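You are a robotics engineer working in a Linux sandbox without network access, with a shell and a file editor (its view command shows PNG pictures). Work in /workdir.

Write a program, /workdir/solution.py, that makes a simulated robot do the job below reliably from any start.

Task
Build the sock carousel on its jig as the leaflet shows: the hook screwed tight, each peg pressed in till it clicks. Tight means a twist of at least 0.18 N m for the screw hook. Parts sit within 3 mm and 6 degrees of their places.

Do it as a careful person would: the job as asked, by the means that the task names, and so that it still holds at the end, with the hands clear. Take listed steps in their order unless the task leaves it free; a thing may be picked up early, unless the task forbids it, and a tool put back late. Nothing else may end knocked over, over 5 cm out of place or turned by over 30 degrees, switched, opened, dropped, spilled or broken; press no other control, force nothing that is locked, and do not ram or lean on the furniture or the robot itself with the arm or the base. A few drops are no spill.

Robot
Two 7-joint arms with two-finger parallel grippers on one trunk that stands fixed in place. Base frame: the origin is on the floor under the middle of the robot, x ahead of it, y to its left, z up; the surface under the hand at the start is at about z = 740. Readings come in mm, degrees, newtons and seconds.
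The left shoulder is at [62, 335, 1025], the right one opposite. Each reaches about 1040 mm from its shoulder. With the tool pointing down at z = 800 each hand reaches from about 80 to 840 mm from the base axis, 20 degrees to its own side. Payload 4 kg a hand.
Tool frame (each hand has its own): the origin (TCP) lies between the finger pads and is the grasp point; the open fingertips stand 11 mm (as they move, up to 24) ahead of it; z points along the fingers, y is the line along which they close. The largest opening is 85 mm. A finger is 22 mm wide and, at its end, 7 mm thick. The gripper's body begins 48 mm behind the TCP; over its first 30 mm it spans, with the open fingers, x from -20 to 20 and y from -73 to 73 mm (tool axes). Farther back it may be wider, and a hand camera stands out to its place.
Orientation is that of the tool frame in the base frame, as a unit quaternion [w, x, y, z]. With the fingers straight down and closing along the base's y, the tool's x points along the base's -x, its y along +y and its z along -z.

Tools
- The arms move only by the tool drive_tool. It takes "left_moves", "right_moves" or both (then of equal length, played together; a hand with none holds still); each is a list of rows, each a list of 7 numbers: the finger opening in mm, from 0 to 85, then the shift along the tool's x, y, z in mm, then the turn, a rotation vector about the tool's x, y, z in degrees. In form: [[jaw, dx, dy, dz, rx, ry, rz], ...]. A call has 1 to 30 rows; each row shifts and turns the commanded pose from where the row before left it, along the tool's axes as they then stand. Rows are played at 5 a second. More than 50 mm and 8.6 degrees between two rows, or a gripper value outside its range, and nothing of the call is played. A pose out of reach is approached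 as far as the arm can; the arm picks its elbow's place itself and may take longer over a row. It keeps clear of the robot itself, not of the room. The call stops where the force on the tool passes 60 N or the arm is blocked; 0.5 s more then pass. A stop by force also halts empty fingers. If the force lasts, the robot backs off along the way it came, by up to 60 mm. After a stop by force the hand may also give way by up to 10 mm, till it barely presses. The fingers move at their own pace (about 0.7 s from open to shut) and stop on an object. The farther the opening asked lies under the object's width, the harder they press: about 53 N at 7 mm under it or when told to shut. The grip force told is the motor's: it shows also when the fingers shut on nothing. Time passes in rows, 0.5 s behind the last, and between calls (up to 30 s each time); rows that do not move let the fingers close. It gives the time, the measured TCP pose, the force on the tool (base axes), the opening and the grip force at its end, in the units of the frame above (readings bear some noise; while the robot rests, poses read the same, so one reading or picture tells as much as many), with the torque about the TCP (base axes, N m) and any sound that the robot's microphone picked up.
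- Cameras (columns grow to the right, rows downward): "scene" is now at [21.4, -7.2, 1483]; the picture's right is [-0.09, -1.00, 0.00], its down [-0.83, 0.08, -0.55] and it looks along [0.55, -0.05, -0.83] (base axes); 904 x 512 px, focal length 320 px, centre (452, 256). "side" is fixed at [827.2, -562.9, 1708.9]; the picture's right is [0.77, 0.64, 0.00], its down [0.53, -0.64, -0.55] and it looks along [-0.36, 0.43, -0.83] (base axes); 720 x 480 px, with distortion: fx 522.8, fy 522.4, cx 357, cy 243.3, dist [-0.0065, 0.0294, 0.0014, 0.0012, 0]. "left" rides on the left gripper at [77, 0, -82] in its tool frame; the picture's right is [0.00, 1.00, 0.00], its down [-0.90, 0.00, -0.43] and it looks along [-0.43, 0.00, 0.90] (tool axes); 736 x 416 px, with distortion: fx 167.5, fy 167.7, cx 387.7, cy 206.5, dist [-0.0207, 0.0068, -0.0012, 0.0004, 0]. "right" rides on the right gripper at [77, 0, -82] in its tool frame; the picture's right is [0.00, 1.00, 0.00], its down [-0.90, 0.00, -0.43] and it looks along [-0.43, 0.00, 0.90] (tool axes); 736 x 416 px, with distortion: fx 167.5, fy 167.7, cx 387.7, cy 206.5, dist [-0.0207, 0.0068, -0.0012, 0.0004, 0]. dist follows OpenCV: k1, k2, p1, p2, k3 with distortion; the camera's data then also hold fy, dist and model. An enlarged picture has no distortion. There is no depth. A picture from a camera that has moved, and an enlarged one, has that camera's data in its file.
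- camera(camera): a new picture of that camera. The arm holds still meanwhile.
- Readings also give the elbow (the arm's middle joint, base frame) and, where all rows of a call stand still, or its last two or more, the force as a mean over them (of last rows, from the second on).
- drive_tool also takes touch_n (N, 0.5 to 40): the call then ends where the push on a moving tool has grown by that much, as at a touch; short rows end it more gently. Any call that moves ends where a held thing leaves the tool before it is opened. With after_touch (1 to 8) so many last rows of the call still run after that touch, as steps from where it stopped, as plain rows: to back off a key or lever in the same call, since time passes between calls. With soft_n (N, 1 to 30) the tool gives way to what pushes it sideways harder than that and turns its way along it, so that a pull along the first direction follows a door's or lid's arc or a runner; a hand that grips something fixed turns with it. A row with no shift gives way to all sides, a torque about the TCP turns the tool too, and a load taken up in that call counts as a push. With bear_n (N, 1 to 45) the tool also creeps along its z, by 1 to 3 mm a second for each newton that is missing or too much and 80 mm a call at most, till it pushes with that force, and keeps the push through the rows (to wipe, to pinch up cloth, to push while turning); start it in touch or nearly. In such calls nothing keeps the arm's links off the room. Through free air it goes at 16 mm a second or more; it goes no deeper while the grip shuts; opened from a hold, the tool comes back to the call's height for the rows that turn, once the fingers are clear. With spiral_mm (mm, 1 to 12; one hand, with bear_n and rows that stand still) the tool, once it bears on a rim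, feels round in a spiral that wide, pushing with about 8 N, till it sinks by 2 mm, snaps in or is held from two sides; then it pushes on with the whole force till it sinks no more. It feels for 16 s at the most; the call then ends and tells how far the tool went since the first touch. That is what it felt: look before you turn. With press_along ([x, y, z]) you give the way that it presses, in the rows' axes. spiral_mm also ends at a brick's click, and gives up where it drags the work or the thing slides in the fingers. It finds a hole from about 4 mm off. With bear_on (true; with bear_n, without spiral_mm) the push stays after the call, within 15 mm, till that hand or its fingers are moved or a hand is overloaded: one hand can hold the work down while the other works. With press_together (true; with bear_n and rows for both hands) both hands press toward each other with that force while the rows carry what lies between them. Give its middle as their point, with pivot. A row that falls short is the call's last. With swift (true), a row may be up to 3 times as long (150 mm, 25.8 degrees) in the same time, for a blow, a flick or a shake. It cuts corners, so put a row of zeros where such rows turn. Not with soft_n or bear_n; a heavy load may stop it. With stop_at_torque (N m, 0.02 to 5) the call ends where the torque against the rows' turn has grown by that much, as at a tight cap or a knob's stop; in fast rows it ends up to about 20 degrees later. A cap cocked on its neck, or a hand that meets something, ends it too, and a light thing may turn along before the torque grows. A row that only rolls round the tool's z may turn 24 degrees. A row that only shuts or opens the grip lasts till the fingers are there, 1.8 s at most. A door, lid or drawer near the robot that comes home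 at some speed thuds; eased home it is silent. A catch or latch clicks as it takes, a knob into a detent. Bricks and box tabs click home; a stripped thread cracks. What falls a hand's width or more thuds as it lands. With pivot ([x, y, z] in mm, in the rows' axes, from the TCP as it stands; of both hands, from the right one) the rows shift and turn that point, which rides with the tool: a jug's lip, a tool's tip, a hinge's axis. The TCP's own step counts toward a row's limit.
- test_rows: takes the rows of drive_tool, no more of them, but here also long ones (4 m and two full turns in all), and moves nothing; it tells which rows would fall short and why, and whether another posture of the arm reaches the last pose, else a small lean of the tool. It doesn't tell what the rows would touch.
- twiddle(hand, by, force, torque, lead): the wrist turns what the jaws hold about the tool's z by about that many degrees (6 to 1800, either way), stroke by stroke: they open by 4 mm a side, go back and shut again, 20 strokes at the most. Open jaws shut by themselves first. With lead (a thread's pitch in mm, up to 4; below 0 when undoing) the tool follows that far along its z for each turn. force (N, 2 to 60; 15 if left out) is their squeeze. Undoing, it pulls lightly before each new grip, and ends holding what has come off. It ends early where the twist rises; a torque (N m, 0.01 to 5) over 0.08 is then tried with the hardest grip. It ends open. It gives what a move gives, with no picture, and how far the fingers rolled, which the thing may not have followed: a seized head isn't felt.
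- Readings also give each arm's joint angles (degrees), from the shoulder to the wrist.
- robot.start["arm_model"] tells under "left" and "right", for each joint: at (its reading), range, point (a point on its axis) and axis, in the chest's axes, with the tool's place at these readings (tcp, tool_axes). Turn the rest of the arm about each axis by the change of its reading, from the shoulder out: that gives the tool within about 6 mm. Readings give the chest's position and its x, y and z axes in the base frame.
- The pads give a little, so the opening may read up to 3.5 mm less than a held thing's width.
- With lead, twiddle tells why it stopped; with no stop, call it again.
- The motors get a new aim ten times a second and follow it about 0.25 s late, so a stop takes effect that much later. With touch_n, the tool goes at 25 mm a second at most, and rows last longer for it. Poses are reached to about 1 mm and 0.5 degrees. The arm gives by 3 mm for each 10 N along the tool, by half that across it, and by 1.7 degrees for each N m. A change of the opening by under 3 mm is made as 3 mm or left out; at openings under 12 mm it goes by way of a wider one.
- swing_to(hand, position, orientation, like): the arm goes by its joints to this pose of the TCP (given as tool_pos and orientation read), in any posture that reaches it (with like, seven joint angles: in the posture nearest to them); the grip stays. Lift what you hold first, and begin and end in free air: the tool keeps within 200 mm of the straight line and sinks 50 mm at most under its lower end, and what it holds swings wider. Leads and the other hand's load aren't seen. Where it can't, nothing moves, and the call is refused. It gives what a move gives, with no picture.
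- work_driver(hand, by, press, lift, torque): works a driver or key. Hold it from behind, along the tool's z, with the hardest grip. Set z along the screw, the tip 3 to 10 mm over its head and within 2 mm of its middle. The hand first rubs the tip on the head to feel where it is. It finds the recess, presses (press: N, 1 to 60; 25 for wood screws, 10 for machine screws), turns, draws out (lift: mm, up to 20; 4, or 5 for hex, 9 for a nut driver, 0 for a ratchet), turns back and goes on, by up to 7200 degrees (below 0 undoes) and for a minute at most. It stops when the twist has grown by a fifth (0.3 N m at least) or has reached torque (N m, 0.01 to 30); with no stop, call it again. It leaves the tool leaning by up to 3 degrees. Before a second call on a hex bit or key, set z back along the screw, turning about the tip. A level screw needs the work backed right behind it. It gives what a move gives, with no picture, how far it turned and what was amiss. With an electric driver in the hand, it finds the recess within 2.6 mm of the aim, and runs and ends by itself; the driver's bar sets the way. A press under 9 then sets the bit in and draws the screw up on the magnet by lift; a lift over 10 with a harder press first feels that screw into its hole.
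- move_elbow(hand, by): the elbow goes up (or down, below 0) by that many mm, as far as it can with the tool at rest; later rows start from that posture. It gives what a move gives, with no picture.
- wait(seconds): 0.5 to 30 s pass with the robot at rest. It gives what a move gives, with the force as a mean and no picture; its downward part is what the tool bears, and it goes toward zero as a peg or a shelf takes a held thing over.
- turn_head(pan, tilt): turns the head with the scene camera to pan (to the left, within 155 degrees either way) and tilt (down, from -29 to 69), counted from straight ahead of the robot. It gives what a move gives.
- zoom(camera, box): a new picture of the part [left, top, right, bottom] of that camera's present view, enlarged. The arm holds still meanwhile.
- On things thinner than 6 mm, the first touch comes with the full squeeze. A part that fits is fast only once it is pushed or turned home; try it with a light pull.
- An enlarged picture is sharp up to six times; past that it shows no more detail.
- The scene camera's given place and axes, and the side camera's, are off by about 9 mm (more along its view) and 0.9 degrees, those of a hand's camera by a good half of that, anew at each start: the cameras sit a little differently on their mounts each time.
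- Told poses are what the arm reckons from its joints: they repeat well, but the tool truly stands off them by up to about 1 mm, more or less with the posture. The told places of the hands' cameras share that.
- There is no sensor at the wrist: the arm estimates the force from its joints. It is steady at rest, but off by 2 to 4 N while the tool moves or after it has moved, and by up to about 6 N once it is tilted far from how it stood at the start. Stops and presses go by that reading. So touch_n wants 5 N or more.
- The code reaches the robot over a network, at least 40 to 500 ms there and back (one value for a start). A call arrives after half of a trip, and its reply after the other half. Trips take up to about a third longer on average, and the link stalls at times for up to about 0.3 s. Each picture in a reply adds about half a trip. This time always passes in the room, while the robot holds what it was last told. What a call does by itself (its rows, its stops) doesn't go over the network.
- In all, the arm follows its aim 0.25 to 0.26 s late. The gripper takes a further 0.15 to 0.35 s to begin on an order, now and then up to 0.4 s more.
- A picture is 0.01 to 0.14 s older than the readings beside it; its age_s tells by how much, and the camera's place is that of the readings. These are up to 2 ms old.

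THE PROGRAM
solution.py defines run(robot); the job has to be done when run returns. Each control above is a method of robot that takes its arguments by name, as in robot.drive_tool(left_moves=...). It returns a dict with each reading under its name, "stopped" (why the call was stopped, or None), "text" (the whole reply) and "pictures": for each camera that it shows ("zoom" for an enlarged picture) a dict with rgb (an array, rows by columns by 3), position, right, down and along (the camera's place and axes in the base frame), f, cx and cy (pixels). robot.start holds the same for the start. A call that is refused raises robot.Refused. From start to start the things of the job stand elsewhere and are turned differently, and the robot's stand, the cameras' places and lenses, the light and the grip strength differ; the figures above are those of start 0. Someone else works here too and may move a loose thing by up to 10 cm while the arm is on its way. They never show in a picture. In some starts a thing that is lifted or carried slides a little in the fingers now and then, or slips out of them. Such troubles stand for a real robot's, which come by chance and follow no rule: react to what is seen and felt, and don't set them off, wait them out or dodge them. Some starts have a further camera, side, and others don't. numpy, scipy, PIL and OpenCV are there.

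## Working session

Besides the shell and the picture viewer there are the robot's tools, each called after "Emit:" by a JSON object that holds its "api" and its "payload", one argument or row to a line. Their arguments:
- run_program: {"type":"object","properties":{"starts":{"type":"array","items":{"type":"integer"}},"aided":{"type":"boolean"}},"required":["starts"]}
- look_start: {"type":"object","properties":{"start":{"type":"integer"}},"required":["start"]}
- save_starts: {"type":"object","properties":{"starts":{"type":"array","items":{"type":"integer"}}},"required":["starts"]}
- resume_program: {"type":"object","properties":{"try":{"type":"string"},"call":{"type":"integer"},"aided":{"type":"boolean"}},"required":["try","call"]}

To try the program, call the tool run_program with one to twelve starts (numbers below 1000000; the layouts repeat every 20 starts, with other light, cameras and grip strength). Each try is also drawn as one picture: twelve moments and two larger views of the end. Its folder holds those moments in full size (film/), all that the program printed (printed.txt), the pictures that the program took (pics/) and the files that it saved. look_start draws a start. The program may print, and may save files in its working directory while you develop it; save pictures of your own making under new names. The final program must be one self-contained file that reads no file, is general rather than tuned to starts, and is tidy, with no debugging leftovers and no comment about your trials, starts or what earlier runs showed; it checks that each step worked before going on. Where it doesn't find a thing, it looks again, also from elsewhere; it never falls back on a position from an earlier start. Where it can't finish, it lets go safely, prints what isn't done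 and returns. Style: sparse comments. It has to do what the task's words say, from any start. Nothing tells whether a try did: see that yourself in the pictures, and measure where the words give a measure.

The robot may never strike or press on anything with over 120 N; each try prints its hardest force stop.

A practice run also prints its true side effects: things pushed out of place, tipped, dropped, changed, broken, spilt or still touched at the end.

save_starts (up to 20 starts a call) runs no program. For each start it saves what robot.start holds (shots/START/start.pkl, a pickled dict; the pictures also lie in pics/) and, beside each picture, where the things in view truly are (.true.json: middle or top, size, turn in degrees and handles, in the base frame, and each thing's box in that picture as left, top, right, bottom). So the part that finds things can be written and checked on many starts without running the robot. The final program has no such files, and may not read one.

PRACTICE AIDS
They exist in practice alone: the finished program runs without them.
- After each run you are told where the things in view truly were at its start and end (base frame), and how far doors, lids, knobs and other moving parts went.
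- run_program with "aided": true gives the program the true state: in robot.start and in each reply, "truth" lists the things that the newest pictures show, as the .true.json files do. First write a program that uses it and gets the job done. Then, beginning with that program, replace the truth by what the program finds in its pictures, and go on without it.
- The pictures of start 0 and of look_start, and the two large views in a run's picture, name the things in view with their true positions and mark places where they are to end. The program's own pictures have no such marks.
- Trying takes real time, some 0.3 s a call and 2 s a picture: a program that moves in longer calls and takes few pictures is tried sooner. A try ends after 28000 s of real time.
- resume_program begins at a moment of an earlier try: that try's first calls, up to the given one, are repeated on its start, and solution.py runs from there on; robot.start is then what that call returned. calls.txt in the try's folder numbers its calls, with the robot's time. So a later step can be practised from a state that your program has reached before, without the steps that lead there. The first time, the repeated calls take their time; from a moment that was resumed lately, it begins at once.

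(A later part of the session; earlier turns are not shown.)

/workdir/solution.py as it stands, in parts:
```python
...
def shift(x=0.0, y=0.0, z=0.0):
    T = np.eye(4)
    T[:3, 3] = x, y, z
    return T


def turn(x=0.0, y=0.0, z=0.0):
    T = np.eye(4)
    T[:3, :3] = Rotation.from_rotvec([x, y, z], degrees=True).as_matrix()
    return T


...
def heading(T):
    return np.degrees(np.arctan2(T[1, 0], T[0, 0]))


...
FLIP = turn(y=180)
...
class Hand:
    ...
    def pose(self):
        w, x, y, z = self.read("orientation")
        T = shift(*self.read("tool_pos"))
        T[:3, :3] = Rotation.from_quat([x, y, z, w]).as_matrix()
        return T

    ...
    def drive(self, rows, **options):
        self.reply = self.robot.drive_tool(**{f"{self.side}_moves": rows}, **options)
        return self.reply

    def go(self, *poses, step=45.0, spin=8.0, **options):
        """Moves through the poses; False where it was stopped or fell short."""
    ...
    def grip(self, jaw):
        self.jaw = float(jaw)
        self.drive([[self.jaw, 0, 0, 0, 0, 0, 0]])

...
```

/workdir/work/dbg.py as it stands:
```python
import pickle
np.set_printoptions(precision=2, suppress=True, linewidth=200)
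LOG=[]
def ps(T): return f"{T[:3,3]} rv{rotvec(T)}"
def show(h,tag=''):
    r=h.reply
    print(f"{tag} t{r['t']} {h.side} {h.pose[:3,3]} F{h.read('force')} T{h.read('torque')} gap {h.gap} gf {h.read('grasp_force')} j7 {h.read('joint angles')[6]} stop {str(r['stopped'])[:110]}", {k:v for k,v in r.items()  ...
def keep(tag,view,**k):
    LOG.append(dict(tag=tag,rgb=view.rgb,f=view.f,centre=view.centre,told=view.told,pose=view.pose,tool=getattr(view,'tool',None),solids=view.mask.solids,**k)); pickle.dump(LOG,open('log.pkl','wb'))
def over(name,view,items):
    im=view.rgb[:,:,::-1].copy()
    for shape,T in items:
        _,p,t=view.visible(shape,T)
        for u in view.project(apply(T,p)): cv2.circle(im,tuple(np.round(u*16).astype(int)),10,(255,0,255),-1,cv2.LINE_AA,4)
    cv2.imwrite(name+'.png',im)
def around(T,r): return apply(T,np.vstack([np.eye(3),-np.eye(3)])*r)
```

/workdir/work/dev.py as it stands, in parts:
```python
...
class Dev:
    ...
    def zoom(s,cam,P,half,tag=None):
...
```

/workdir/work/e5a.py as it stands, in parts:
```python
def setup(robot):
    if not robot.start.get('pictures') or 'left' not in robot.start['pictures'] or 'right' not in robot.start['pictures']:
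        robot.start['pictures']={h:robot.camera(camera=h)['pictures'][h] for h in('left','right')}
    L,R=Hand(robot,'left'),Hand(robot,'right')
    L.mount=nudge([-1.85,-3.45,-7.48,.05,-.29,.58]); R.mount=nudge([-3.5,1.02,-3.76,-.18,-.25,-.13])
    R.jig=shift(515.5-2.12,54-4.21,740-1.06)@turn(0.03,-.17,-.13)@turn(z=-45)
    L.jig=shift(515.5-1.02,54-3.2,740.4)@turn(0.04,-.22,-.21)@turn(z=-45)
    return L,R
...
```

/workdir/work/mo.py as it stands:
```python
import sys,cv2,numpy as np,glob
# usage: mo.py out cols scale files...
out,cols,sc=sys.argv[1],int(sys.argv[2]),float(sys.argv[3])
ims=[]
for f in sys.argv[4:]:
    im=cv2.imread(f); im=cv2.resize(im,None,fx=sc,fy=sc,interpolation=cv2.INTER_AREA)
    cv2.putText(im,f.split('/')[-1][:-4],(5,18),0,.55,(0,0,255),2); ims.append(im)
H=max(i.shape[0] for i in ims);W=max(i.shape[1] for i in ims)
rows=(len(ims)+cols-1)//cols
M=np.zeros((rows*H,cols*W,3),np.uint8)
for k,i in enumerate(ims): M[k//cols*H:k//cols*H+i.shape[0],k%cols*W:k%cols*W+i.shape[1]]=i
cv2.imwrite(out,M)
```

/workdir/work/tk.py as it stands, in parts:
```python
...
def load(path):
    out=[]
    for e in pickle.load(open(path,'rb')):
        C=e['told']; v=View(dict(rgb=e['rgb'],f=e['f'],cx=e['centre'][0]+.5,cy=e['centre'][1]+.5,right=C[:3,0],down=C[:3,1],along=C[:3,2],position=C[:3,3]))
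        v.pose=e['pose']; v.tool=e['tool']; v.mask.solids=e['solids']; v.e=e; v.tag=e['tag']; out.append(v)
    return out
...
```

View /workdir/work/m0.png

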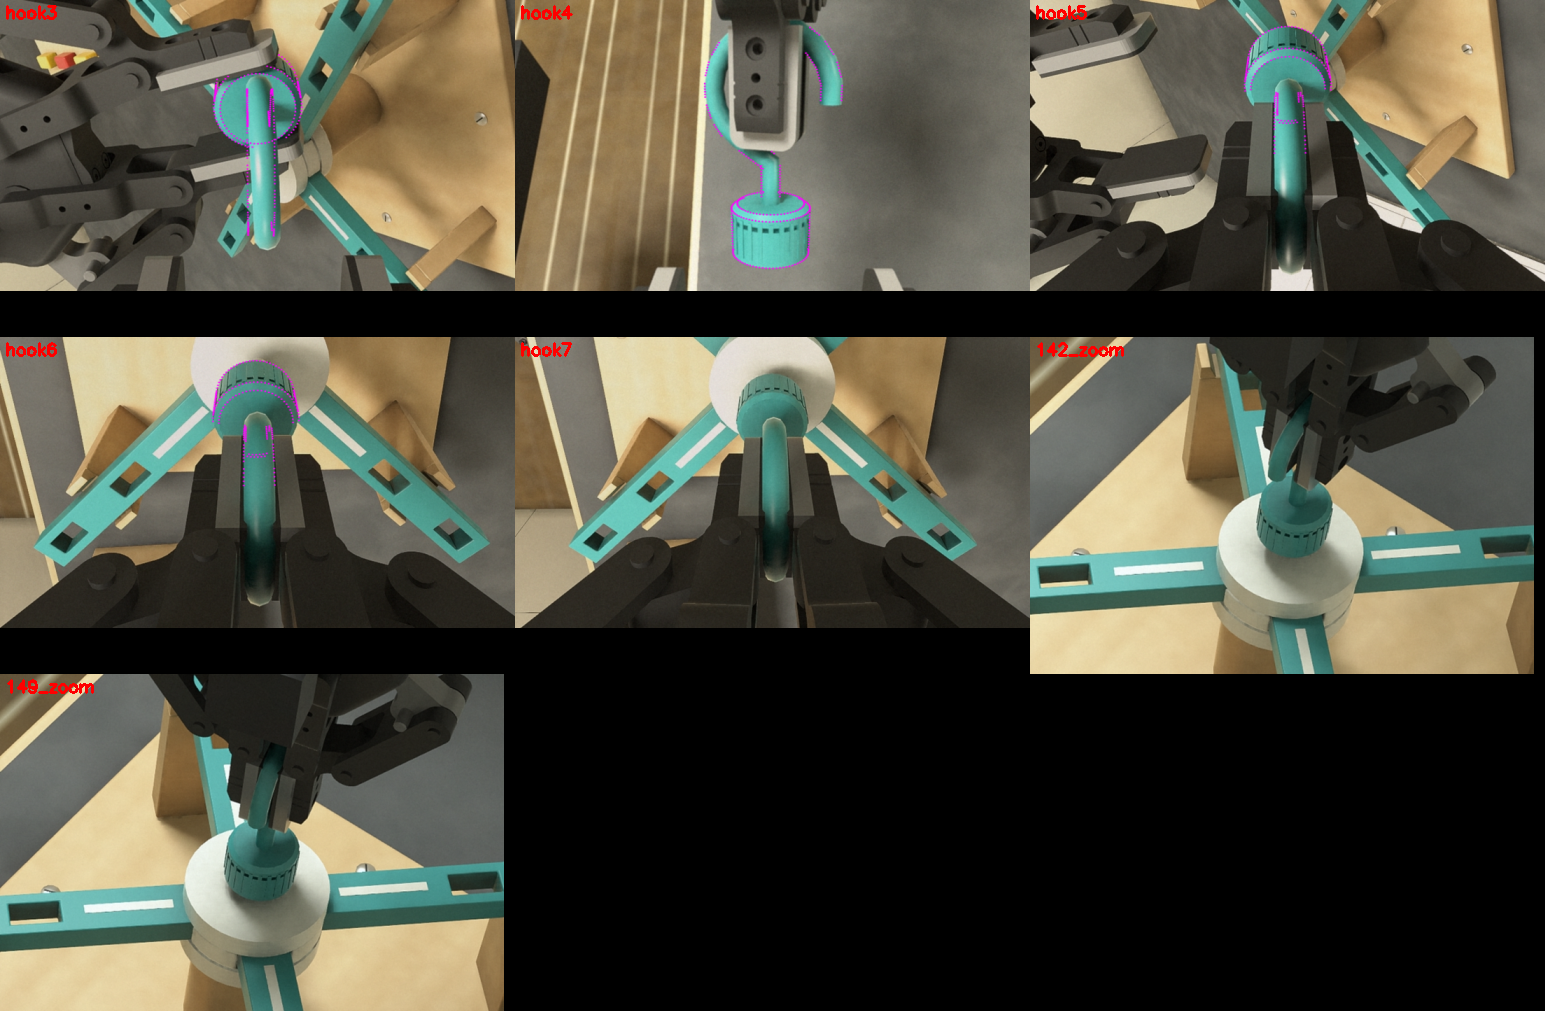

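View /workdir/start0/pics/000_scene.png

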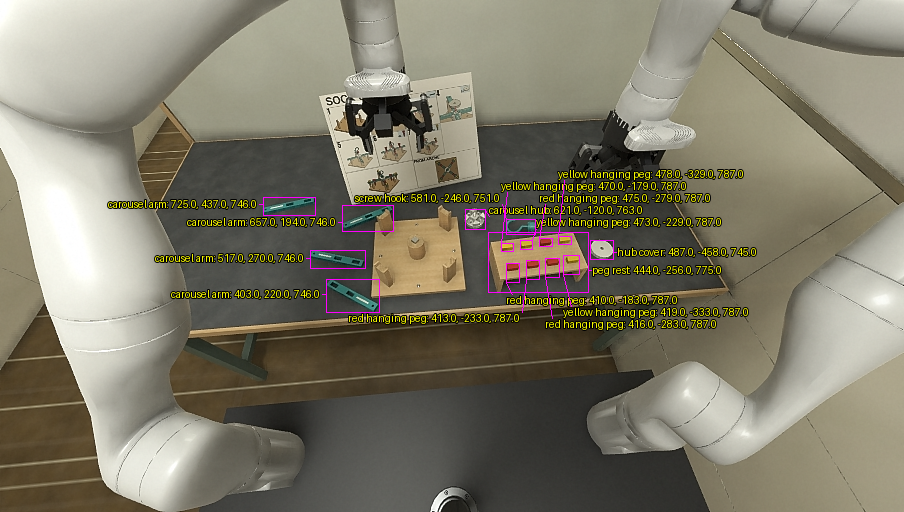

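```bash
cd /workdir && tail -16 runs/013_start0/calls.txt | cut -c1-200
cat > work/e7.py <<'E'
def run(robot):
    L,R=setup(robot); L.jaw=0
    show(L,'start'); print(L.reply['text'])
    z0=L.pose[2,3]
    x0=L.pose[:3,3].copy()
    for k in range(16):
        L.drive([[0,0,0,0,0,0,20]]*9,bear_n=6,stop_at_torque=.25); show(L,'turn'); print('   ',L.pose[:3,3]-x0,heading(L.pose@FLIP), [l for l in L.reply['text'].split('\n') if 'sound' in l or 'allow' in l])
        if L.reply['stopped']: 
            print(L.reply['text']); break
        L.aim=L.pose
        L.grip(62)
        L.drive([[62,0,0,0,0,0,-22.5]]*8)
        L.grip(0); show(L,'  regrip')
    robot.zoom(camera='side',box=[385,165,470,230])
E
cat src/[a-y]_*.py work/dbg.py work/e5a.py work/e7.py > solution.py
```

```text
102 229.0 s drive_tool
103 231.2 s drive_tool
104 235.5 s drive_tool
105 239.9 s drive_tool
106 240.2 s zoom
107 241.9 s drive_tool
108 244.3 s drive_tool
109 246.1 s drive_tool
110 246.4 s zoom
111 246.8 s zoom
112 249.8 s drive_tool
113 252.7 s drive_tool
114 255.5 s drive_tool
115 258.4 s drive_tool
116 260.0 s drive_tool
117 260.3 s zoom
```

Emit:
{"api": "resume_program", "payload": {
  "try": "runs/013_start0",
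  "call": 109,
  "aided": true
}}

```text
start 0: the program ran to its end; ended at 420 s after 52 calls; force stops 0; side effects: pc hook is still touched; picture: runs/014_start0/film.png
truly, at the start (base frame, mm): carousel hub middle [621.0, -120.0, 763.0], turned 48.0 degrees; carousel arm middle [403.0, 220.0, 746.0], turned 57.0 degrees; carousel arm middle [657.0, 194.0, 746.0], turned -67.0 degrees; carousel arm middle [517.0, 270.0, 746.0], turned -108.0 degrees; carousel arm middle [725.0, 437.0, 746.0], turned -78.0 degrees; hub cover middle [487.0, -458.0, 745.0], turned 24.0 degrees; red hanging peg middle [410.0, -183.0, 787.0], turned -87.0 degrees; yellow hanging peg middle [473.0, -229.0, 787.0], turned -87.0 degrees; red hanging peg middle [475.0, -279.0, 787.0], turned -87.0 degrees; yellow hanging peg middle [419.0, -333.0, 787.0], turned -87.0 degrees; red hanging peg middle [413.0, -233.0, 787.0], turned -87.0 degrees; yellow hanging peg middle [470.0, -179.0, 787.0], turned -87.0 degrees; red hanging peg middle [416.0, -283.0, 787.0], turned -87.0 degrees; yellow hanging peg middle [478.0, -329.0, 787.0], turned -87.0 degrees; screw hook middle [581.0, -246.0, 751.0], turned 168.0 degrees; peg rest middle [444.0, -256.0, 775.0], turned -87.0 degrees
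truly, at the end (base frame, mm): carousel hub middle [512.0, 49.0, 834.0], turned 48.0 degrees; carousel arm middle [574.0, -11.0, 829.0], turned -45.0 degrees; carousel arm middle [574.0, 111.0, 829.0], turned 44.0 degrees; carousel arm middle [452.0, 110.0, 829.0], turned 134.0 degrees; carousel arm middle [452.0, -11.0, 828.0], turned -135.0 degrees; hub cover middle [513.0, 49.0, 841.0], turned 25.0 degrees; red hanging peg middle [410.0, -183.0, 787.0], turned -87.0 degrees; yellow hanging peg middle [473.0, -229.0, 787.0], turned -87.0 degrees; red hanging peg middle [475.0, -279.0, 787.0], turned -87.0 degrees; yellow hanging peg middle [419.0, -333.0, 787.0], turned -87.0 degrees; red hanging peg middle [413.0, -233.0, 787.0], turned -87.0 degrees; yellow hanging peg middle [470.0, -179.0, 787.0], turned -87.0 degrees; red hanging peg middle [416.0, -283.0, 787.0], turned -87.0 degrees; yellow hanging peg middle [478.0, -329.0, 787.0], turned -87.0 degrees; screw hook middle [511.0, 47.0, 888.0], turned -119.0 degrees; peg rest middle [444.0, -256.0, 775.0], turned -87.0 degrees
 78.7 stop None {}
    [ -0.3   2.1 -38.4] 90.16004366060601 ["left joints allow a turn about the tool's z of: [160.0, -280.0]"]
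  regrip t372.5 left [513.7  48.9 879.5] F[1.2, 1.3, 0.2] T[0.02, 0.46, 0.05] gap 44.7 gf 45.7 j7 -77.7 stop None {}
turn t379.1 left [514.6  48.6 880.1] F[2.4, -1.8, 3.6] T[-0.12, 0.38, 0.22] gap 44.7 gf 46.5 j7 80.2 stop None {}
    [  0.3   0.7 -41. ] 90.323338510027 ["left joints allow a turn about the tool's z of: [160.0, -280.0]"]
  regrip t386.6 left [513.8  49.1 880.4] F[-2.4, 1.4, 5.2] T[-0.15, -0.01, 0.09] gap 44.5 gf 46.8 j7 -79.7 stop None {}
turn t392.1 left [514.2  47.9 879. ] F[-1.5, -0.5, 5.5] T[-0.35, 0.15, 0.2] gap 44.5 gf 46.7 j7 76.1 stop None {}
    [ -0.1   0.  -42.1] 90.32420347143513 ["left joints allow a turn about the tool's z of: [160.0, -280.0]"]
  regrip t399.4 left [514.5  49.1 880.1] F[-1.0, 0.9, 7.6] T[-0.05, 0.2, 0.03] gap 45.5 gf 45.9 j7 -77.7 stop None {}
turn t406.9 left [513.7  48.2 878.5] F[0.7, -0.4, 3.8] T[-0.01, 0.5, 0.12] gap 45.5 gf 45.7 j7 80.4 stop None {}
    [ -0.6   0.3 -42.6] 90.15843230624347 ["left joints allow a turn about the tool's z of: [160.0, -280.0]"]
  regrip t414.6 left [514.8  49.4 880.1] F[0.3, 0.7, 7.2] T[-0.05, 0.14, 0.01] gap 44.7 gf 45.9 j7 -79.6 stop None {}
turn t419.4 left [514.1  47.6 879.6] F[2.4, -0.5, 0.2] T[0.15, 0.27, 0.22] gap 45.2 gf 45.8 j7 9.5 stop stopped in row 6 (left hand): the torque grew by the amount asked; the commanded pose is now the measured one {}
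    [ -0.2  -0.3 -41.5] 169.44704029685784 ["left joints allow a turn about the tool's z of: [240.0, -200.0]"]
t: 419.4
left_tool_pos: [514.1, 47.6, 879.6]
left_orientation: [-0.009, 0.996, -0.092, -0.001]
left_force: [2.4, -0.5, 0.2]
left_torque: [0.15, 0.27, 0.22]
left_finger_gap: 45.2
left_grasp_force: 45.8
left_joint angles: [61.9, 49.1, 56.6, 82.7, -40.8, 70.8, 9.5]
left_elbow: [218.7, 50.0, 1296.0]
right_tool_pos: [400.7, -399.4, 1000.8]
right_orientation: [-0.002, 0.708, 0.706, -0.001]
right_force: [0.7, 0.0, 0.5]
right_torque: [0.14, 0.2, 0.12]
right_finger_gap: 49.7
right_grasp_force: 0.0
right_joint angles: [-67.3, 25.9, -77.7, 104.4, 26.5, 71.9, 71.9]
right_elbow: [119.0, -499.1, 1406.0]
left joints allow a turn about the tool's z of: [240.0, -200.0]
chest position: [-0.1, -0.1, 1024.9]
chest axes: [[1.0, 0.0, 0.0], [0.0, 1.0, 0.0], [0.0, 0.0, 1.0]]
head pan, tilt: [-5.3, 56.4]
stopped in row 6 (left hand): the torque grew by the amount asked; the commanded pose is now the measured one
```

```bash
cd /workdir && cat runs/014_start0/printed.txt | cut -c1-260 | sed -n '1,4p;20,50p'; ls runs/014_start0/pics
```

```text
start t246.1 left [514.3  47.9 921.1] F[2.1, -0.8, -1.3] T[0.11, 0.27, 0.31] gap 6.8 gf 52.0 j7 -125.1 stop stopped in row 5 (left hand): the force on the tool changed by as much as was asked; the commanded pose now li {}
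t: 246.1
left_tool_pos: [514.3, 47.9, 921.1]
left_orientation: [-0.012, 0.71, 0.704, 0.009]
chest position: [-0.1, -0.1, 1024.9]
chest axes: [[1.0, 0.0, 0.0], [0.0, 1.0, 0.0], [0.0, 0.0, 1.0]]
head pan, tilt: [-5.3, 56.4]
stopped in row 5 (left hand): the force on the tool changed by as much as was asked; the commanded pose now lies on the row's line, as far along as the tool got
turn t252.4 left [514.2  47.1 916.7] F[-1.0, 1.1, 3.3] T[-0.5, 0.1, 0.13] gap 6.8 gf 52.2 j7 33.6 stop None {}
    [-0.1 -0.8 -4.4] 90.1602674967268 ["left joints allow a turn about the tool's z of: [160.0, -270.0]"]
  regrip t259.6 left [514.1  48.2 911.8] F[-1.0, -0.4, -0.5] T[0.09, -0.05, 0.16] gap 6.8 gf 52.1 j7 -80.3 stop None {}
turn t267.1 left [514.2  47.2 912.1] F[-0.2, -0.4, 4.6] T[-0.23, 0.57, 0.18] gap 6.8 gf 52.0 j7 76.8 stop None {}
    [-0.1 -0.7 -9. ] 89.83704074702432 ["left joints allow a turn about the tool's z of: [160.0, -280.0]"]
  regrip t274.5 left [513.7  47.9 906.7] F[0.8, 0.1, -2.0] T[-0.03, 0.04, 0.13] gap 6.8 gf 52.4 j7 -79.5 stop None {}
turn t279.9 left [514.3  47.9 907.4] F[-2.8, -1.4, 2.8] T[0.07, 0.05, 0.09] gap 6.8 gf 52.4 j7 78.2 stop None {}
    [  0.    0.  -13.7] 89.83789242576428 ["left joints allow a turn about the tool's z of: [160.0, -280.0]"]
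  regrip t287.7 left [513.5  48.6 903.7] F[0.5, 0.9, -2.5] T[-0.12, 0.21, 0.19] gap 6.8 gf 51.9 j7 -79.8 stop None {}
turn t293.1 left [514.4  48.  903.9] F[-2.1, -1.1, 6.1] T[-0.2, -0.1, 0.09] gap 6.8 gf 52.3 j7 77.2 stop None {}
    [  0.1   0.1 -17.2] 89.84276951881365 ["left joints allow a turn about the tool's z of: [160.0, -280.0]"]
  regrip t300.9 left [514.1  48.9 898.6] F[0.5, -0.9, -1.4] T[0.23, 0.08, 0.15] gap 6.8 gf 52.2 j7 -79.2 stop None {}
turn t307.4 left [513.7  47.7 898.6] F[1.5, -0.4, 4.1] T[-0.29, 0.47, 0.15] gap 6.8 gf 52.7 j7 78.5 stop None {}
    [ -0.6  -0.2 -22.5] 90.00085979264679 ["left joints allow a turn about the tool's z of: [160.0, -280.0]"]
  regrip t315.0 left [513.6  49.  893.7] F[2.5, -0.1, -3.1] T[0.1, 0.37, 0.17] gap 6.8 gf 52.2 j7 -79.7 stop None {}
turn t320.4 left [514.1  47.8 894.2] F[-2.7, -1.5, 5.5] T[-0.2, 0.04, 0.03] gap 6.8 gf 52.3 j7 77.7 stop None {}
    [ -0.2  -0.1 -26.9] 89.91900865121617 ["left joints allow a turn about the tool's z of: [160.0, -280.0]"]
  regrip t328.4 left [513.9  48.1 891.5] F[-1.1, -0.4, 3.9] T[0.01, -0.01, 0.08] gap 7.3 gf 52.8 j7 -78.6 stop None {}
turn t333.9 left [514.1  48.5 892. ] F[-3.2, 0.3, 4.2] T[-0.23, -0.26, 0.08] gap 6.8 gf 52.0 j7 78.9 stop None {}
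    [ -0.2   0.6 -29.1] 89.99793639855454 ["left joints allow a turn about the tool's z of: [160.0, -280.0]"]
  regrip t341.5 left [513.8  49.1 887.1] F[0.6, 0.6, -2.4] T[-0.11, 0.11, 0.06] gap 28.1 gf 52.9 j7 -77.8 stop None {}
turn t349.1 left [514.   50.  887.3] F[-1.8, 2.8, 6.8] T[-0.07, 0.1, 0.13] gap 28.1 gf 52.7 j7 80.5 stop None {}
    [ -0.3   2.1 -33.8] 89.83789242576428 ["left joints allow a turn about the tool's z of: [160.0, -280.0]"]
  regrip t356.5 left [513.6  49.4 883.3] F[-1.7, -0.2, -0.2] T[0.04, -0.19, -0.07] gap 28.1 gf 52.9 j7 -78.4 stop None {}
turn t365.0 left [514.   50.  882.7] F[-1.1, 2.0, 5.0] T[-0.04, 0.22, 0.02] gap 28.1 gf 53.3 j7 78.7 stop None {}
    [ -0.3   2.1 -38.4] 90.16004366060601 ["left joints allow a turn about the tool's z of: [160.0, -280.0]"]
  regrip t372.5 left [513.7  48.9 879.5] F[1.2, 1.3, 0.2] T[0.02, 0.46, 0.05] gap 44.7 gf 45.7 j7 -77.7 stop None {}
142_left.json
142_left.png
143_right.json
143_right.png
202_zoom.json
202_zoom.png
```

View /workdir/runs/014_start0/film.png

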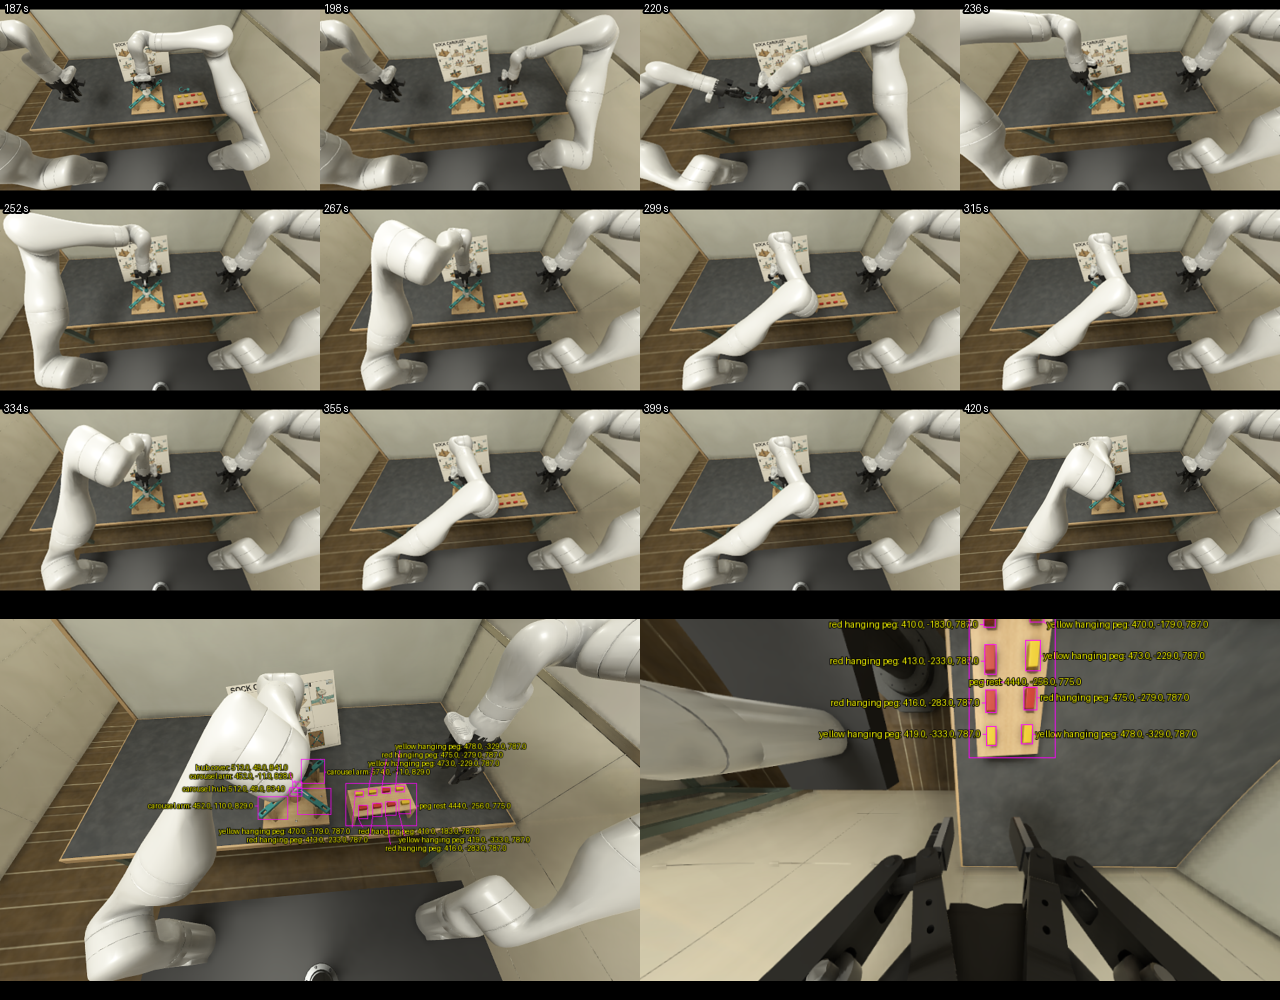

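```bash
cd /workdir && cat > work/e7.py <<'E'
def tr(robot):
    r=robot.zoom(camera='side',box=[385,165,470,230])
    print('      truth',[(t['name'][:12],t.get('middle'),t.get('turn',t.get('turned'))) for t in r['truth'] if 'hook' in t['name'] or 'cover' in t['name'] or 'hub' in t['name']])
def run(robot):
    L,R=setup(robot); L.jaw=0
    x0=L.pose[:3,3].copy(); base=L.pose.copy()
    r=robot.zoom(camera='side',box=[385,165,470,230]); print(r['truth'][:3])
    for k in range(20):
        if k<1: L.drive([[0,0,0,0,0,0,20]]*9,bear_n=6,stop_at_torque=.2)
        else: L.drive([[0,0,0,0,0,0,20]]*9,stop_at_torque=.2)
        show(L,'turn'); print('   ',L.pose[:3,3]-x0,heading(L.pose@FLIP), [l for l in L.reply['text'].split('\n') if 'sound' in l])
        try: tr(robot)
        except Exception as e: print(e)
        if L.reply['stopped']: break
        z=L.pose[2,3]
        L.grip(62); L.aim=L.pose
        up=shift(x0[0],x0[1],z-.4)@turn(z=heading(L.pose@FLIP))@FLIP
        L.go(up)
        L.drive([[62,0,0,0,0,0,-22.5]]*8)
        L.grip(0); show(L,'  regrip')
    for k in range(14):
        L.drive([[0,0,0,0,0,0,2]]*2+[[0]*7]*2); show(L,'tight'); print('   ',heading(L.pose@FLIP), [l for l in L.reply['text'].split('\n') if 'sound' in l])
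    tr(robot)
E
cat src/[a-y]_*.py work/dbg.py work/e5a.py work/e7.py > solution.py; python -c "
import json;print(json.load(open('shots/0/pics/000_scene.true.json')))" 2>/dev/null | cut -c1-700; ls shots/0 shots/0/pics
```

```text
{'time_s': 0.0, 'things': [{'name': 'carousel hub', 'centre': [621.0, -120.0, 763.0], 'size': [58.0, 58.0, 46.0], 'yaw': 48.0, 'tilt': 0, 'foot_top_z': [740.0, 786.0], 'box': [465, 209, 485, 229]}, {'name': 'carousel arm', 'centre': [403.0, 220.0, 746.0], 'size': [150.0, 20.0, 12.0], 'yaw': 57.0, 'tilt': 0, 'foot_top_z': [740.0, 752.0], 'box': [326, 279, 379, 312]}, {'name': 'carousel arm', 'centre': [657.0, 194.0, 746.0], 'size': [150.0, 20.0, 12.0], 'yaw': -67.0, 'tilt': 0, 'foot_top_z': [740.0, 752.0], 'box': [342, 205, 393, 231]}, {'name': 'carousel arm', 'centre': [517.0, 270.0, 746.0], 'size': [150.0, 20.0, 12.0], 'yaw': -108.0, 'tilt': 0, 'foot_top_z': [740.0, 752.0], 'box': [310, 250
shots/0:
pics
start.pkl

shots/0/pics:
000_left.json
000_left.png
000_left.true.json
000_right.json
000_right.png
000_right.true.json
000_scene.json
000_scene.png
000_scene.true.json
000_side.json
000_side.png
000_side.true.json
```

Emit:
{"api": "resume_program", "payload": {
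  "try": "runs/013_start0",
  "call": 109,
  "aided": true
}}

```text
start 0: the program ran to its end; ended at 322 s after 44 calls; force stops 0; side effects: pc hook is still touched; picture: runs/015_start0/film.png
truly, at the start (base frame, mm): carousel hub middle [621.0, -120.0, 763.0], turned 48.0 degrees; carousel arm middle [403.0, 220.0, 746.0], turned 57.0 degrees; carousel arm middle [657.0, 194.0, 746.0], turned -67.0 degrees; carousel arm middle [517.0, 270.0, 746.0], turned -108.0 degrees; carousel arm middle [725.0, 437.0, 746.0], turned -78.0 degrees; hub cover middle [487.0, -458.0, 745.0], turned 24.0 degrees; red hanging peg middle [410.0, -183.0, 787.0], turned -87.0 degrees; yellow hanging peg middle [473.0, -229.0, 787.0], turned -87.0 degrees; red hanging peg middle [475.0, -279.0, 787.0], turned -87.0 degrees; yellow hanging peg middle [419.0, -333.0, 787.0], turned -87.0 degrees; red hanging peg middle [413.0, -233.0, 787.0], turned -87.0 degrees; yellow hanging peg middle [470.0, -179.0, 787.0], turned -87.0 degrees; red hanging peg middle [416.0, -283.0, 787.0], turned -87.0 degrees; yellow hanging peg middle [478.0, -329.0, 787.0], turned -87.0 degrees; screw hook middle [581.0, -246.0, 751.0], turned 168.0 degrees; peg rest middle [444.0, -256.0, 775.0], turned -87.0 degrees
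truly, at the end (base frame, mm): carousel hub middle [513.0, 49.0, 834.0], turned 45.0 degrees; carousel arm middle [574.0, -11.0, 828.0], turned -45.0 degrees; carousel arm middle [574.0, 110.0, 829.0], turned 45.0 degrees; carousel arm middle [453.0, 110.0, 829.0], turned 135.0 degrees; carousel arm middle [452.0, -11.0, 828.0], turned -136.0 degrees; hub cover middle [514.0, 49.0, 840.0], turned 24.0 degrees; red hanging peg middle [410.0, -183.0, 787.0], turned -87.0 degrees; yellow hanging peg middle [473.0, -229.0, 787.0], turned -87.0 degrees; red hanging peg middle [475.0, -279.0, 787.0], turned -87.0 degrees; yellow hanging peg middle [419.0, -333.0, 787.0], turned -87.0 degrees; red hanging peg middle [413.0, -233.0, 787.0], turned -87.0 degrees; yellow hanging peg middle [470.0, -179.0, 787.0], turned -87.0 degrees; red hanging peg middle [416.0, -283.0, 787.0], turned -87.0 degrees; yellow hanging peg middle [478.0, -329.0, 787.0], turned -87.0 degrees; screw hook middle [514.0, 47.0, 890.0], turned -34.0 degrees; peg rest middle [444.0, -256.0, 775.0], turned -87.0 degrees
 909.2] F[2.6, 2.0, -1.7] T[-0.22, 0.27, 0.03] gap 6.5 gf 51.9 j7 -82.0 stop None {}
turn t299.6 left [507.2  45.6 909.5] F[-1.9, 0.8, -2.3] T[0.13, 0.11, 0.1] gap 6.8 gf 52.0 j7 -39.2 stop stopped in row 5 (left hand): the torque grew by the amount asked; the commanded pose is now the measured one {}
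    [ -7.1  -2.3 -11.6] -157.5117940104467 []
      truth [('carousel hub', None, None), ('hub cover', None, None), ('screw hook', None, None)]
tight t301.6 left [507.6  46.4 909.4] F[-1.0, 0.7, -1.6] T[0.27, 0.06, 0.15] gap 6.5 gf 52.0 j7 -35.7 stop None {}
    -161.35428966684535 []
tight t303.1 left [507.5  46.5 909.4] F[-0.2, 2.2, -1.3] T[0.3, 0.37, 0.14] gap 6.5 gf 51.7 j7 -32.4 stop None {}
    -165.51520679136246 []
tight t304.7 left [506.9  47.  909.4] F[-2.0, 1.9, -0.2] T[0.34, 0.29, 0.25] gap 6.5 gf 52.5 j7 -29.1 stop None {}
    -169.2010812351105 []
tight t306.3 left [506.7  47.1 909.4] F[-1.1, 4.7, 0.0] T[0.17, 0.54, 0.22] gap 6.5 gf 52.3 j7 -25.9 stop None {}
    -173.2264700764713 []
tight t307.8 left [506.5  47.7 909.5] F[0.2, 3.8, -1.9] T[0.26, 0.75, 0.21] gap 6.5 gf 51.9 j7 -22.3 stop None {}
    -177.24501123549547 []
tight t309.4 left [506.7  48.2 909.5] F[-1.4, 3.0, -0.5] T[0.48, 0.31, 0.21] gap 6.5 gf 52.2 j7 -18.8 stop None {}
    178.74841865896707 []
tight t310.9 left [506.7  48.4 909.5] F[-0.7, 4.9, 0.0] T[0.23, 0.44, 0.15] gap 6.5 gf 52.1 j7 -15.5 stop None {}
    174.73514945119896 []
tight t312.5 left [506.8  48.9 909.5] F[-0.6, 7.7, 0.1] T[0.17, 0.52, 0.22] gap 6.5 gf 52.3 j7 -12.2 stop None {}
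    170.94821874564974 []
tight t314.1 left [507.   49.4 909.4] F[-2.7, 6.5, -0.1] T[0.44, 0.09, 0.19] gap 6.5 gf 52.1 j7 -8.9 stop None {}
    166.7980745598993 []
tight t315.6 left [507.2  49.9 909.4] F[-2.8, 6.8, -0.3] T[0.42, 0.15, 0.23] gap 6.5 gf 51.9 j7 -5.5 stop None {}
    162.8737996794426 []
tight t317.2 left [507.2  50.5 909.5] F[-1.5, 9.3, 0.4] T[0.29, 0.29, 0.14] gap 6.5 gf 51.5 j7 -1.9 stop None {}
    158.91199067456515 []
tight t318.8 left [507.   50.9 909.5] F[0.2, 8.5, 0.1] T[0.42, 0.71, 0.23] gap 6.5 gf 51.7 j7 1.3 stop None {}
    155.04651599027173 []
tight t320.3 left [507.6  51.5 909.3] F[-1.9, 8.5, 0.8] T[0.6, 0.28, 0.22] gap 6.5 gf 52.3 j7 5.0 stop None {}
    150.82100945818004 []
tight t321.9 left [508.   51.8 909.4] F[-2.3, 9.2, 1.1] T[0.53, 0.15, 0.19] gap 6.8 gf 52.6 j7 8.2 stop None {}
    147.01060062472914 []
      truth [('carousel hub', None, None), ('hub cover', None, None), ('screw hook', None, None)]
```

```bash
cd /workdir && cat runs/015_start0/printed.txt | cut -c1-260 | sed -n '2,22p'; for f in runs/015_start0/pics/*zoom.true.json; do python - $f <<'E'
import json,sys
print([(t['name'],t['centre'],t['yaw'],t['tilt']) for t in json.load(open(sys.argv[1]))['things'] if 'hook' in t['name']])
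E
done; python work/mo.py work/m0.png 3 0.7 runs/015_start0/pics/*zoom.png
```

```text
turn t252.8 left [514.3  47.2 916.5] F[-0.1, -0.5, 6.2] T[-0.19, 0.37, 0.13] gap 6.8 gf 51.9 j7 33.7 stop None {}
    [ 0.  -0.7 -4.6] 89.99914020735322 []
      truth [('carousel hub', None, None), ('hub cover', None, None), ('screw hook', None, None)]
  regrip t262.2 left [513.9  50.1 911.3] F[0.6, 2.1, -2.7] T[-0.44, 0.22, 0.11] gap 6.8 gf 52.7 j7 -78.1 stop None {}
turn t266.0 left [514.2  49.4 911.1] F[0.5, 0.0, -3.4] T[-0.44, 0.51, 0.06] gap 6.8 gf 52.0 j7 36.3 stop None {}
    [ -0.1   1.5 -10. ] 89.59462910534113 []
      truth [('carousel hub', None, None), ('hub cover', None, None), ('screw hook', None, None)]
  regrip t274.2 left [514.   47.3 911.2] F[-0.8, 0.4, -3.2] T[0.01, -0.02, 0.13] gap 6.8 gf 52.6 j7 -87.5 stop None {}
turn t277.1 left [514.8  50.4 910.8] F[-0.8, 5.4, -1.8] T[0.44, 0.52, 0.21] gap 6.8 gf 52.3 j7 24.7 stop None {}
    [  0.5   2.5 -10.3] 89.51097649465535 []
      truth [('carousel hub', None, None), ('hub cover', None, None), ('screw hook', None, None)]
  regrip t285.7 left [513.1  45.2 910.4] F[-0.9, -1.6, -1.5] T[0.16, 0.09, 0.22] gap 6.8 gf 52.1 j7 -84.2 stop None {}
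turn t288.6 left [513.4  51.7 910.9] F[-0.9, 10.6, 3.2] T[0.43, 0.78, 0.07] gap 6.8 gf 52.5 j7 26.4 stop None {}
    [ -0.9   3.8 -10.2] 90.08298753590798 []
      truth [('carousel hub', None, None), ('hub cover', None, None), ('screw hook', None, None)]
  regrip t297.3 left [513.2  42.  909.2] F[2.6, 2.0, -1.7] T[-0.22, 0.27, 0.03] gap 6.5 gf 51.9 j7 -82.0 stop None {}
turn t299.6 left [507.2  45.6 909.5] F[-1.9, 0.8, -2.3] T[0.13, 0.11, 0.1] gap 6.8 gf 52.0 j7 -39.2 stop stopped in row 5 (left hand): the torque grew by the amount asked; the commanded pose is now the measured one {}
    [ -7.1  -2.3 -11.6] -157.5117940104467 []
      truth [('carousel hub', None, None), ('hub cover', None, None), ('screw hook', None, None)]
tight t301.6 left [507.6  46.4 909.4] F[-1.0, 0.7, -1.6] T[0.27, 0.06, 0.15] gap 6.5 gf 52.0 j7 -35.7 stop None {}
    -161.35428966684535 []Traceback (most recent call last):
  File "<stdin>", line 2, in <module>
FileNotFoundError: [Errno 2] No such file or directory: 'runs/015_start0/pics/*zoom.true.json'
```

View /workdir/work/m0.png

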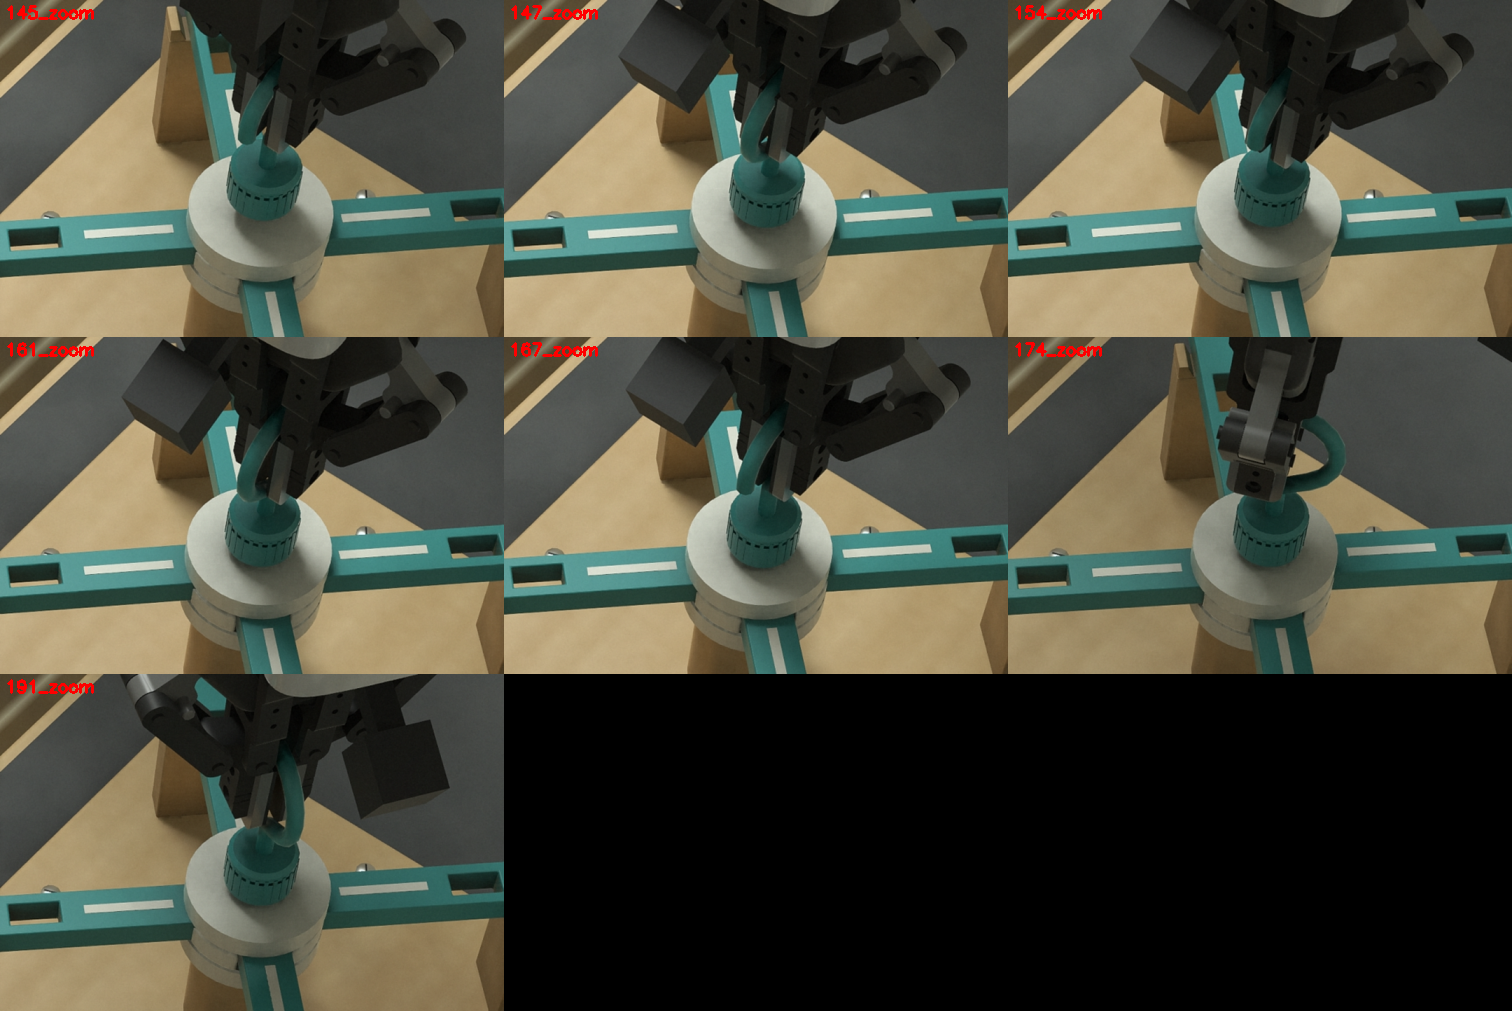

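```bash
cd /workdir && cat > work/e7.py <<'E'
def tr(robot):
    r=robot.zoom(camera='side',box=[385,165,470,230])
    print('      truth',[(t['name'][:12],t['centre'],t['yaw'],t['tilt']) for t in r['truth'] if 'hook' in t['name'] or 'cover' in t['name'] or 'hub' in t['name']])
def snd(L): return [l for l in L.reply['text'].split('\n') if 'sound' in l]
def run(robot):
    L,R=setup(robot); L.jaw=0
    x0=L.pose[:3,3].copy(); show(L)
    for k in range(4):
        L.drive([[0,0,0,1.5,0,0,0]]+[[0]*7]); show(L,'down')
    L.drive([[0,0,0,.4,0,0,22.5]]*12); show(L,'first'); tr(robot)
    L.drive([[0,0,0,-1,0,0,0]]); show(L,'relax')
    for k in range(20):
        L.drive([[62,0,0,0,0,0,0]]); show(L,'  open')
        L.drive([[62,0,0,0,0,0,-22.5]]*8)
        L.grip(0); show(L,'  regrip')
        L.drive([[0,0,0,.65/15,0,0,12]]*15,stop_at_torque=.3)
        show(L,'turn'); print('   ',L.pose[:3,3]-x0,heading(L.pose@FLIP),snd(L))
        if k%2 or L.reply['stopped']: tr(robot)
        if L.reply['stopped']: break
    for k in range(3):
        L.drive([[0,0,0,0,0,0,1]]*2+[[0]*7]*2); show(L,'tight'); print('   ',heading(L.pose@FLIP),snd(L))
    tr(robot)
E
cat src/[a-y]_*.py work/dbg.py work/e5a.py work/e7.py > solution.py
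```

```text
(no output)
```

Emit:
{"api": "resume_program", "payload": {
  "try": "runs/013_start0",
  "call": 108,
  "aided": true
}}

```text
start 0: the program ran to its end; ended at 389 s after 63 calls; force stops 0; side effects: pc hook is still touched; picture: runs/016_start0/film.png
truly, at the start (base frame, mm): carousel hub middle [621.0, -120.0, 763.0], turned 48.0 degrees; carousel arm middle [403.0, 220.0, 746.0], turned 57.0 degrees; carousel arm middle [657.0, 194.0, 746.0], turned -67.0 degrees; carousel arm middle [517.0, 270.0, 746.0], turned -108.0 degrees; carousel arm middle [725.0, 437.0, 746.0], turned -78.0 degrees; hub cover middle [487.0, -458.0, 745.0], turned 24.0 degrees; red hanging peg middle [410.0, -183.0, 787.0], turned -87.0 degrees; yellow hanging peg middle [473.0, -229.0, 787.0], turned -87.0 degrees; red hanging peg middle [475.0, -279.0, 787.0], turned -87.0 degrees; yellow hanging peg middle [419.0, -333.0, 787.0], turned -87.0 degrees; red hanging peg middle [413.0, -233.0, 787.0], turned -87.0 degrees; yellow hanging peg middle [470.0, -179.0, 787.0], turned -87.0 degrees; red hanging peg middle [416.0, -283.0, 787.0], turned -87.0 degrees; yellow hanging peg middle [478.0, -329.0, 787.0], turned -87.0 degrees; screw hook middle [581.0, -246.0, 751.0], turned 168.0 degrees; peg rest middle [444.0, -256.0, 775.0], turned -87.0 degrees
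truly, at the end (base frame, mm): carousel hub middle [513.0, 50.0, 834.0], turned 41.0 degrees; carousel arm middle [573.0, -11.0, 828.0], turned -45.0 degrees; carousel arm middle [574.0, 110.0, 828.0], turned 45.0 degrees; carousel arm middle [453.0, 112.0, 829.0], turned 135.0 degrees; carousel arm middle [451.0, -10.0, 829.0], turned -135.0 degrees; hub cover middle [513.0, 50.0, 840.0], turned 21.0 degrees; red hanging peg middle [410.0, -183.0, 787.0], turned -87.0 degrees; yellow hanging peg middle [473.0, -229.0, 787.0], turned -87.0 degrees; red hanging peg middle [475.0, -279.0, 787.0], turned -87.0 degrees; yellow hanging peg middle [419.0, -333.0, 787.0], turned -87.0 degrees; red hanging peg middle [413.0, -233.0, 787.0], turned -87.0 degrees; yellow hanging peg middle [470.0, -179.0, 787.0], turned -87.0 degrees; red hanging peg middle [416.0, -283.0, 787.0], turned -87.0 degrees; yellow hanging peg middle [478.0, -329.0, 787.0], turned -87.0 degrees; screw hook middle [514.0, 50.0, 886.0], turned 23.0 degrees; peg rest middle [444.0, -256.0, 775.0], turned -87.0 degrees
n t349.2 left [513.2  48.1 912.3] F[-3.1, -1.8, 1.2] T[-0.13, -0.02, 0.14] gap 6.8 gf 52.3 j7 167.3 stop None {}
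    [ -0.9   0.3 -10.1] -0.22616614989994033 []
      truth [('carousel hub', [513.0, 50.0, 834.0], 43.0, 2), ('hub cover', [514.0, 49.0, 840.0], 22.0, 1), ('screw hook', [513.0, 48.0, 887.0], 180.0, 2)]
  open t351.1 left [514.3  49.7 912.2] F[0.5, 0.0, 0.7] T[0.07, -0.04, 0.05] gap 61.9 gf 0.1 j7 167.0 stop None {}
  regrip t356.8 left [514.   48.9 912.3] F[-0.1, -0.7, -1.3] T[-0.24, 0.09, 0.0] gap 6.5 gf 51.9 j7 9.8 stop None {}
turn t361.3 left [514.   48.  911.9] F[-0.2, -1.8, -2.2] T[-0.41, 0.16, -0.05] gap 6.5 gf 51.3 j7 168.9 stop None {}
    [ -0.1   0.2 -10.5] -0.34073812377007867 []
  open t363.1 left [513.8  49.4 912.7] F[2.0, 1.0, -2.3] T[-0.22, 0.26, -0.01] gap 62.4 gf 0.2 j7 168.7 stop None {}
  regrip t368.7 left [513.7  49.1 912.9] F[1.4, -2.6, -1.6] T[0.06, 0.12, 0.1] gap 6.5 gf 51.9 j7 9.2 stop None {}
turn t372.4 left [514.1  49.  912.4] F[-0.3, -1.6, -0.2] T[-0.35, 0.0, 0.12] gap 6.5 gf 51.6 j7 168.7 stop None {}
    [  0.    1.2 -10. ] -0.34144909727708056 []
      truth [('carousel hub', [513.0, 50.0, 833.0], 42.0, 1), ('hub cover', [513.0, 50.0, 840.0], 21.0, 1), ('screw hook', [513.0, 49.0, 886.0], 180.0, 1)]
  open t374.4 left [514.1  49.1 912.5] F[-0.6, 0.8, -1.6] T[-0.04, 0.01, 0.02] gap 62.4 gf 0.0 j7 168.0 stop None {}
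  regrip t379.8 left [514.   49.4 912.7] F[0.9, -0.9, -2.8] T[0.15, 0.15, 0.05] gap 6.5 gf 51.3 j7 8.5 stop None {}
turn t383.8 left [513.5  49.9 912.6] F[0.2, 1.1, -3.7] T[-0.13, 0.03, -0.27] gap 6.5 gf 51.8 j7 145.9 stop stopped in row 14 (left hand): the torque grew by the amount asked; the commanded pose is now the measured one {}
    [-0.6  2.1 -9.8] 26.814933930350307 []
      truth [('carousel hub', [513.0, 50.0, 833.0], 42.0, 0), ('hub cover', [513.0, 49.0, 839.0], 22.0, 0), ('screw hook', [514.0, 50.0, 886.0], 27.0, 0)]
tight t385.8 left [513.7  50.2 912.6] F[0.1, 0.4, -2.1] T[-0.04, 0.02, 0.17] gap 6.5 gf 51.8 j7 147.0 stop None {}
    25.648890484940015 []
tight t387.3 left [513.5  50.1 912.6] F[-0.8, 0.1, -3.0] T[-0.07, -0.13, 0.41] gap 6.5 gf 52.5 j7 148.2 stop None {}
    24.117493483205404 []
tight t388.9 left [513.5  50.1 912.6] F[-1.3, -0.1, -3.6] T[-0.04, -0.19, 0.46] gap 6.5 gf 52.0 j7 150.0 stop None {}
    22.007280046104807 []
      truth [('carousel hub', [513.0, 50.0, 834.0], 41.0, 0), ('hub cover', [513.0, 50.0, 840.0], 21.0, 0), ('screw hook', [514.0, 50.0, 886.0], 23.0, 0)]
```

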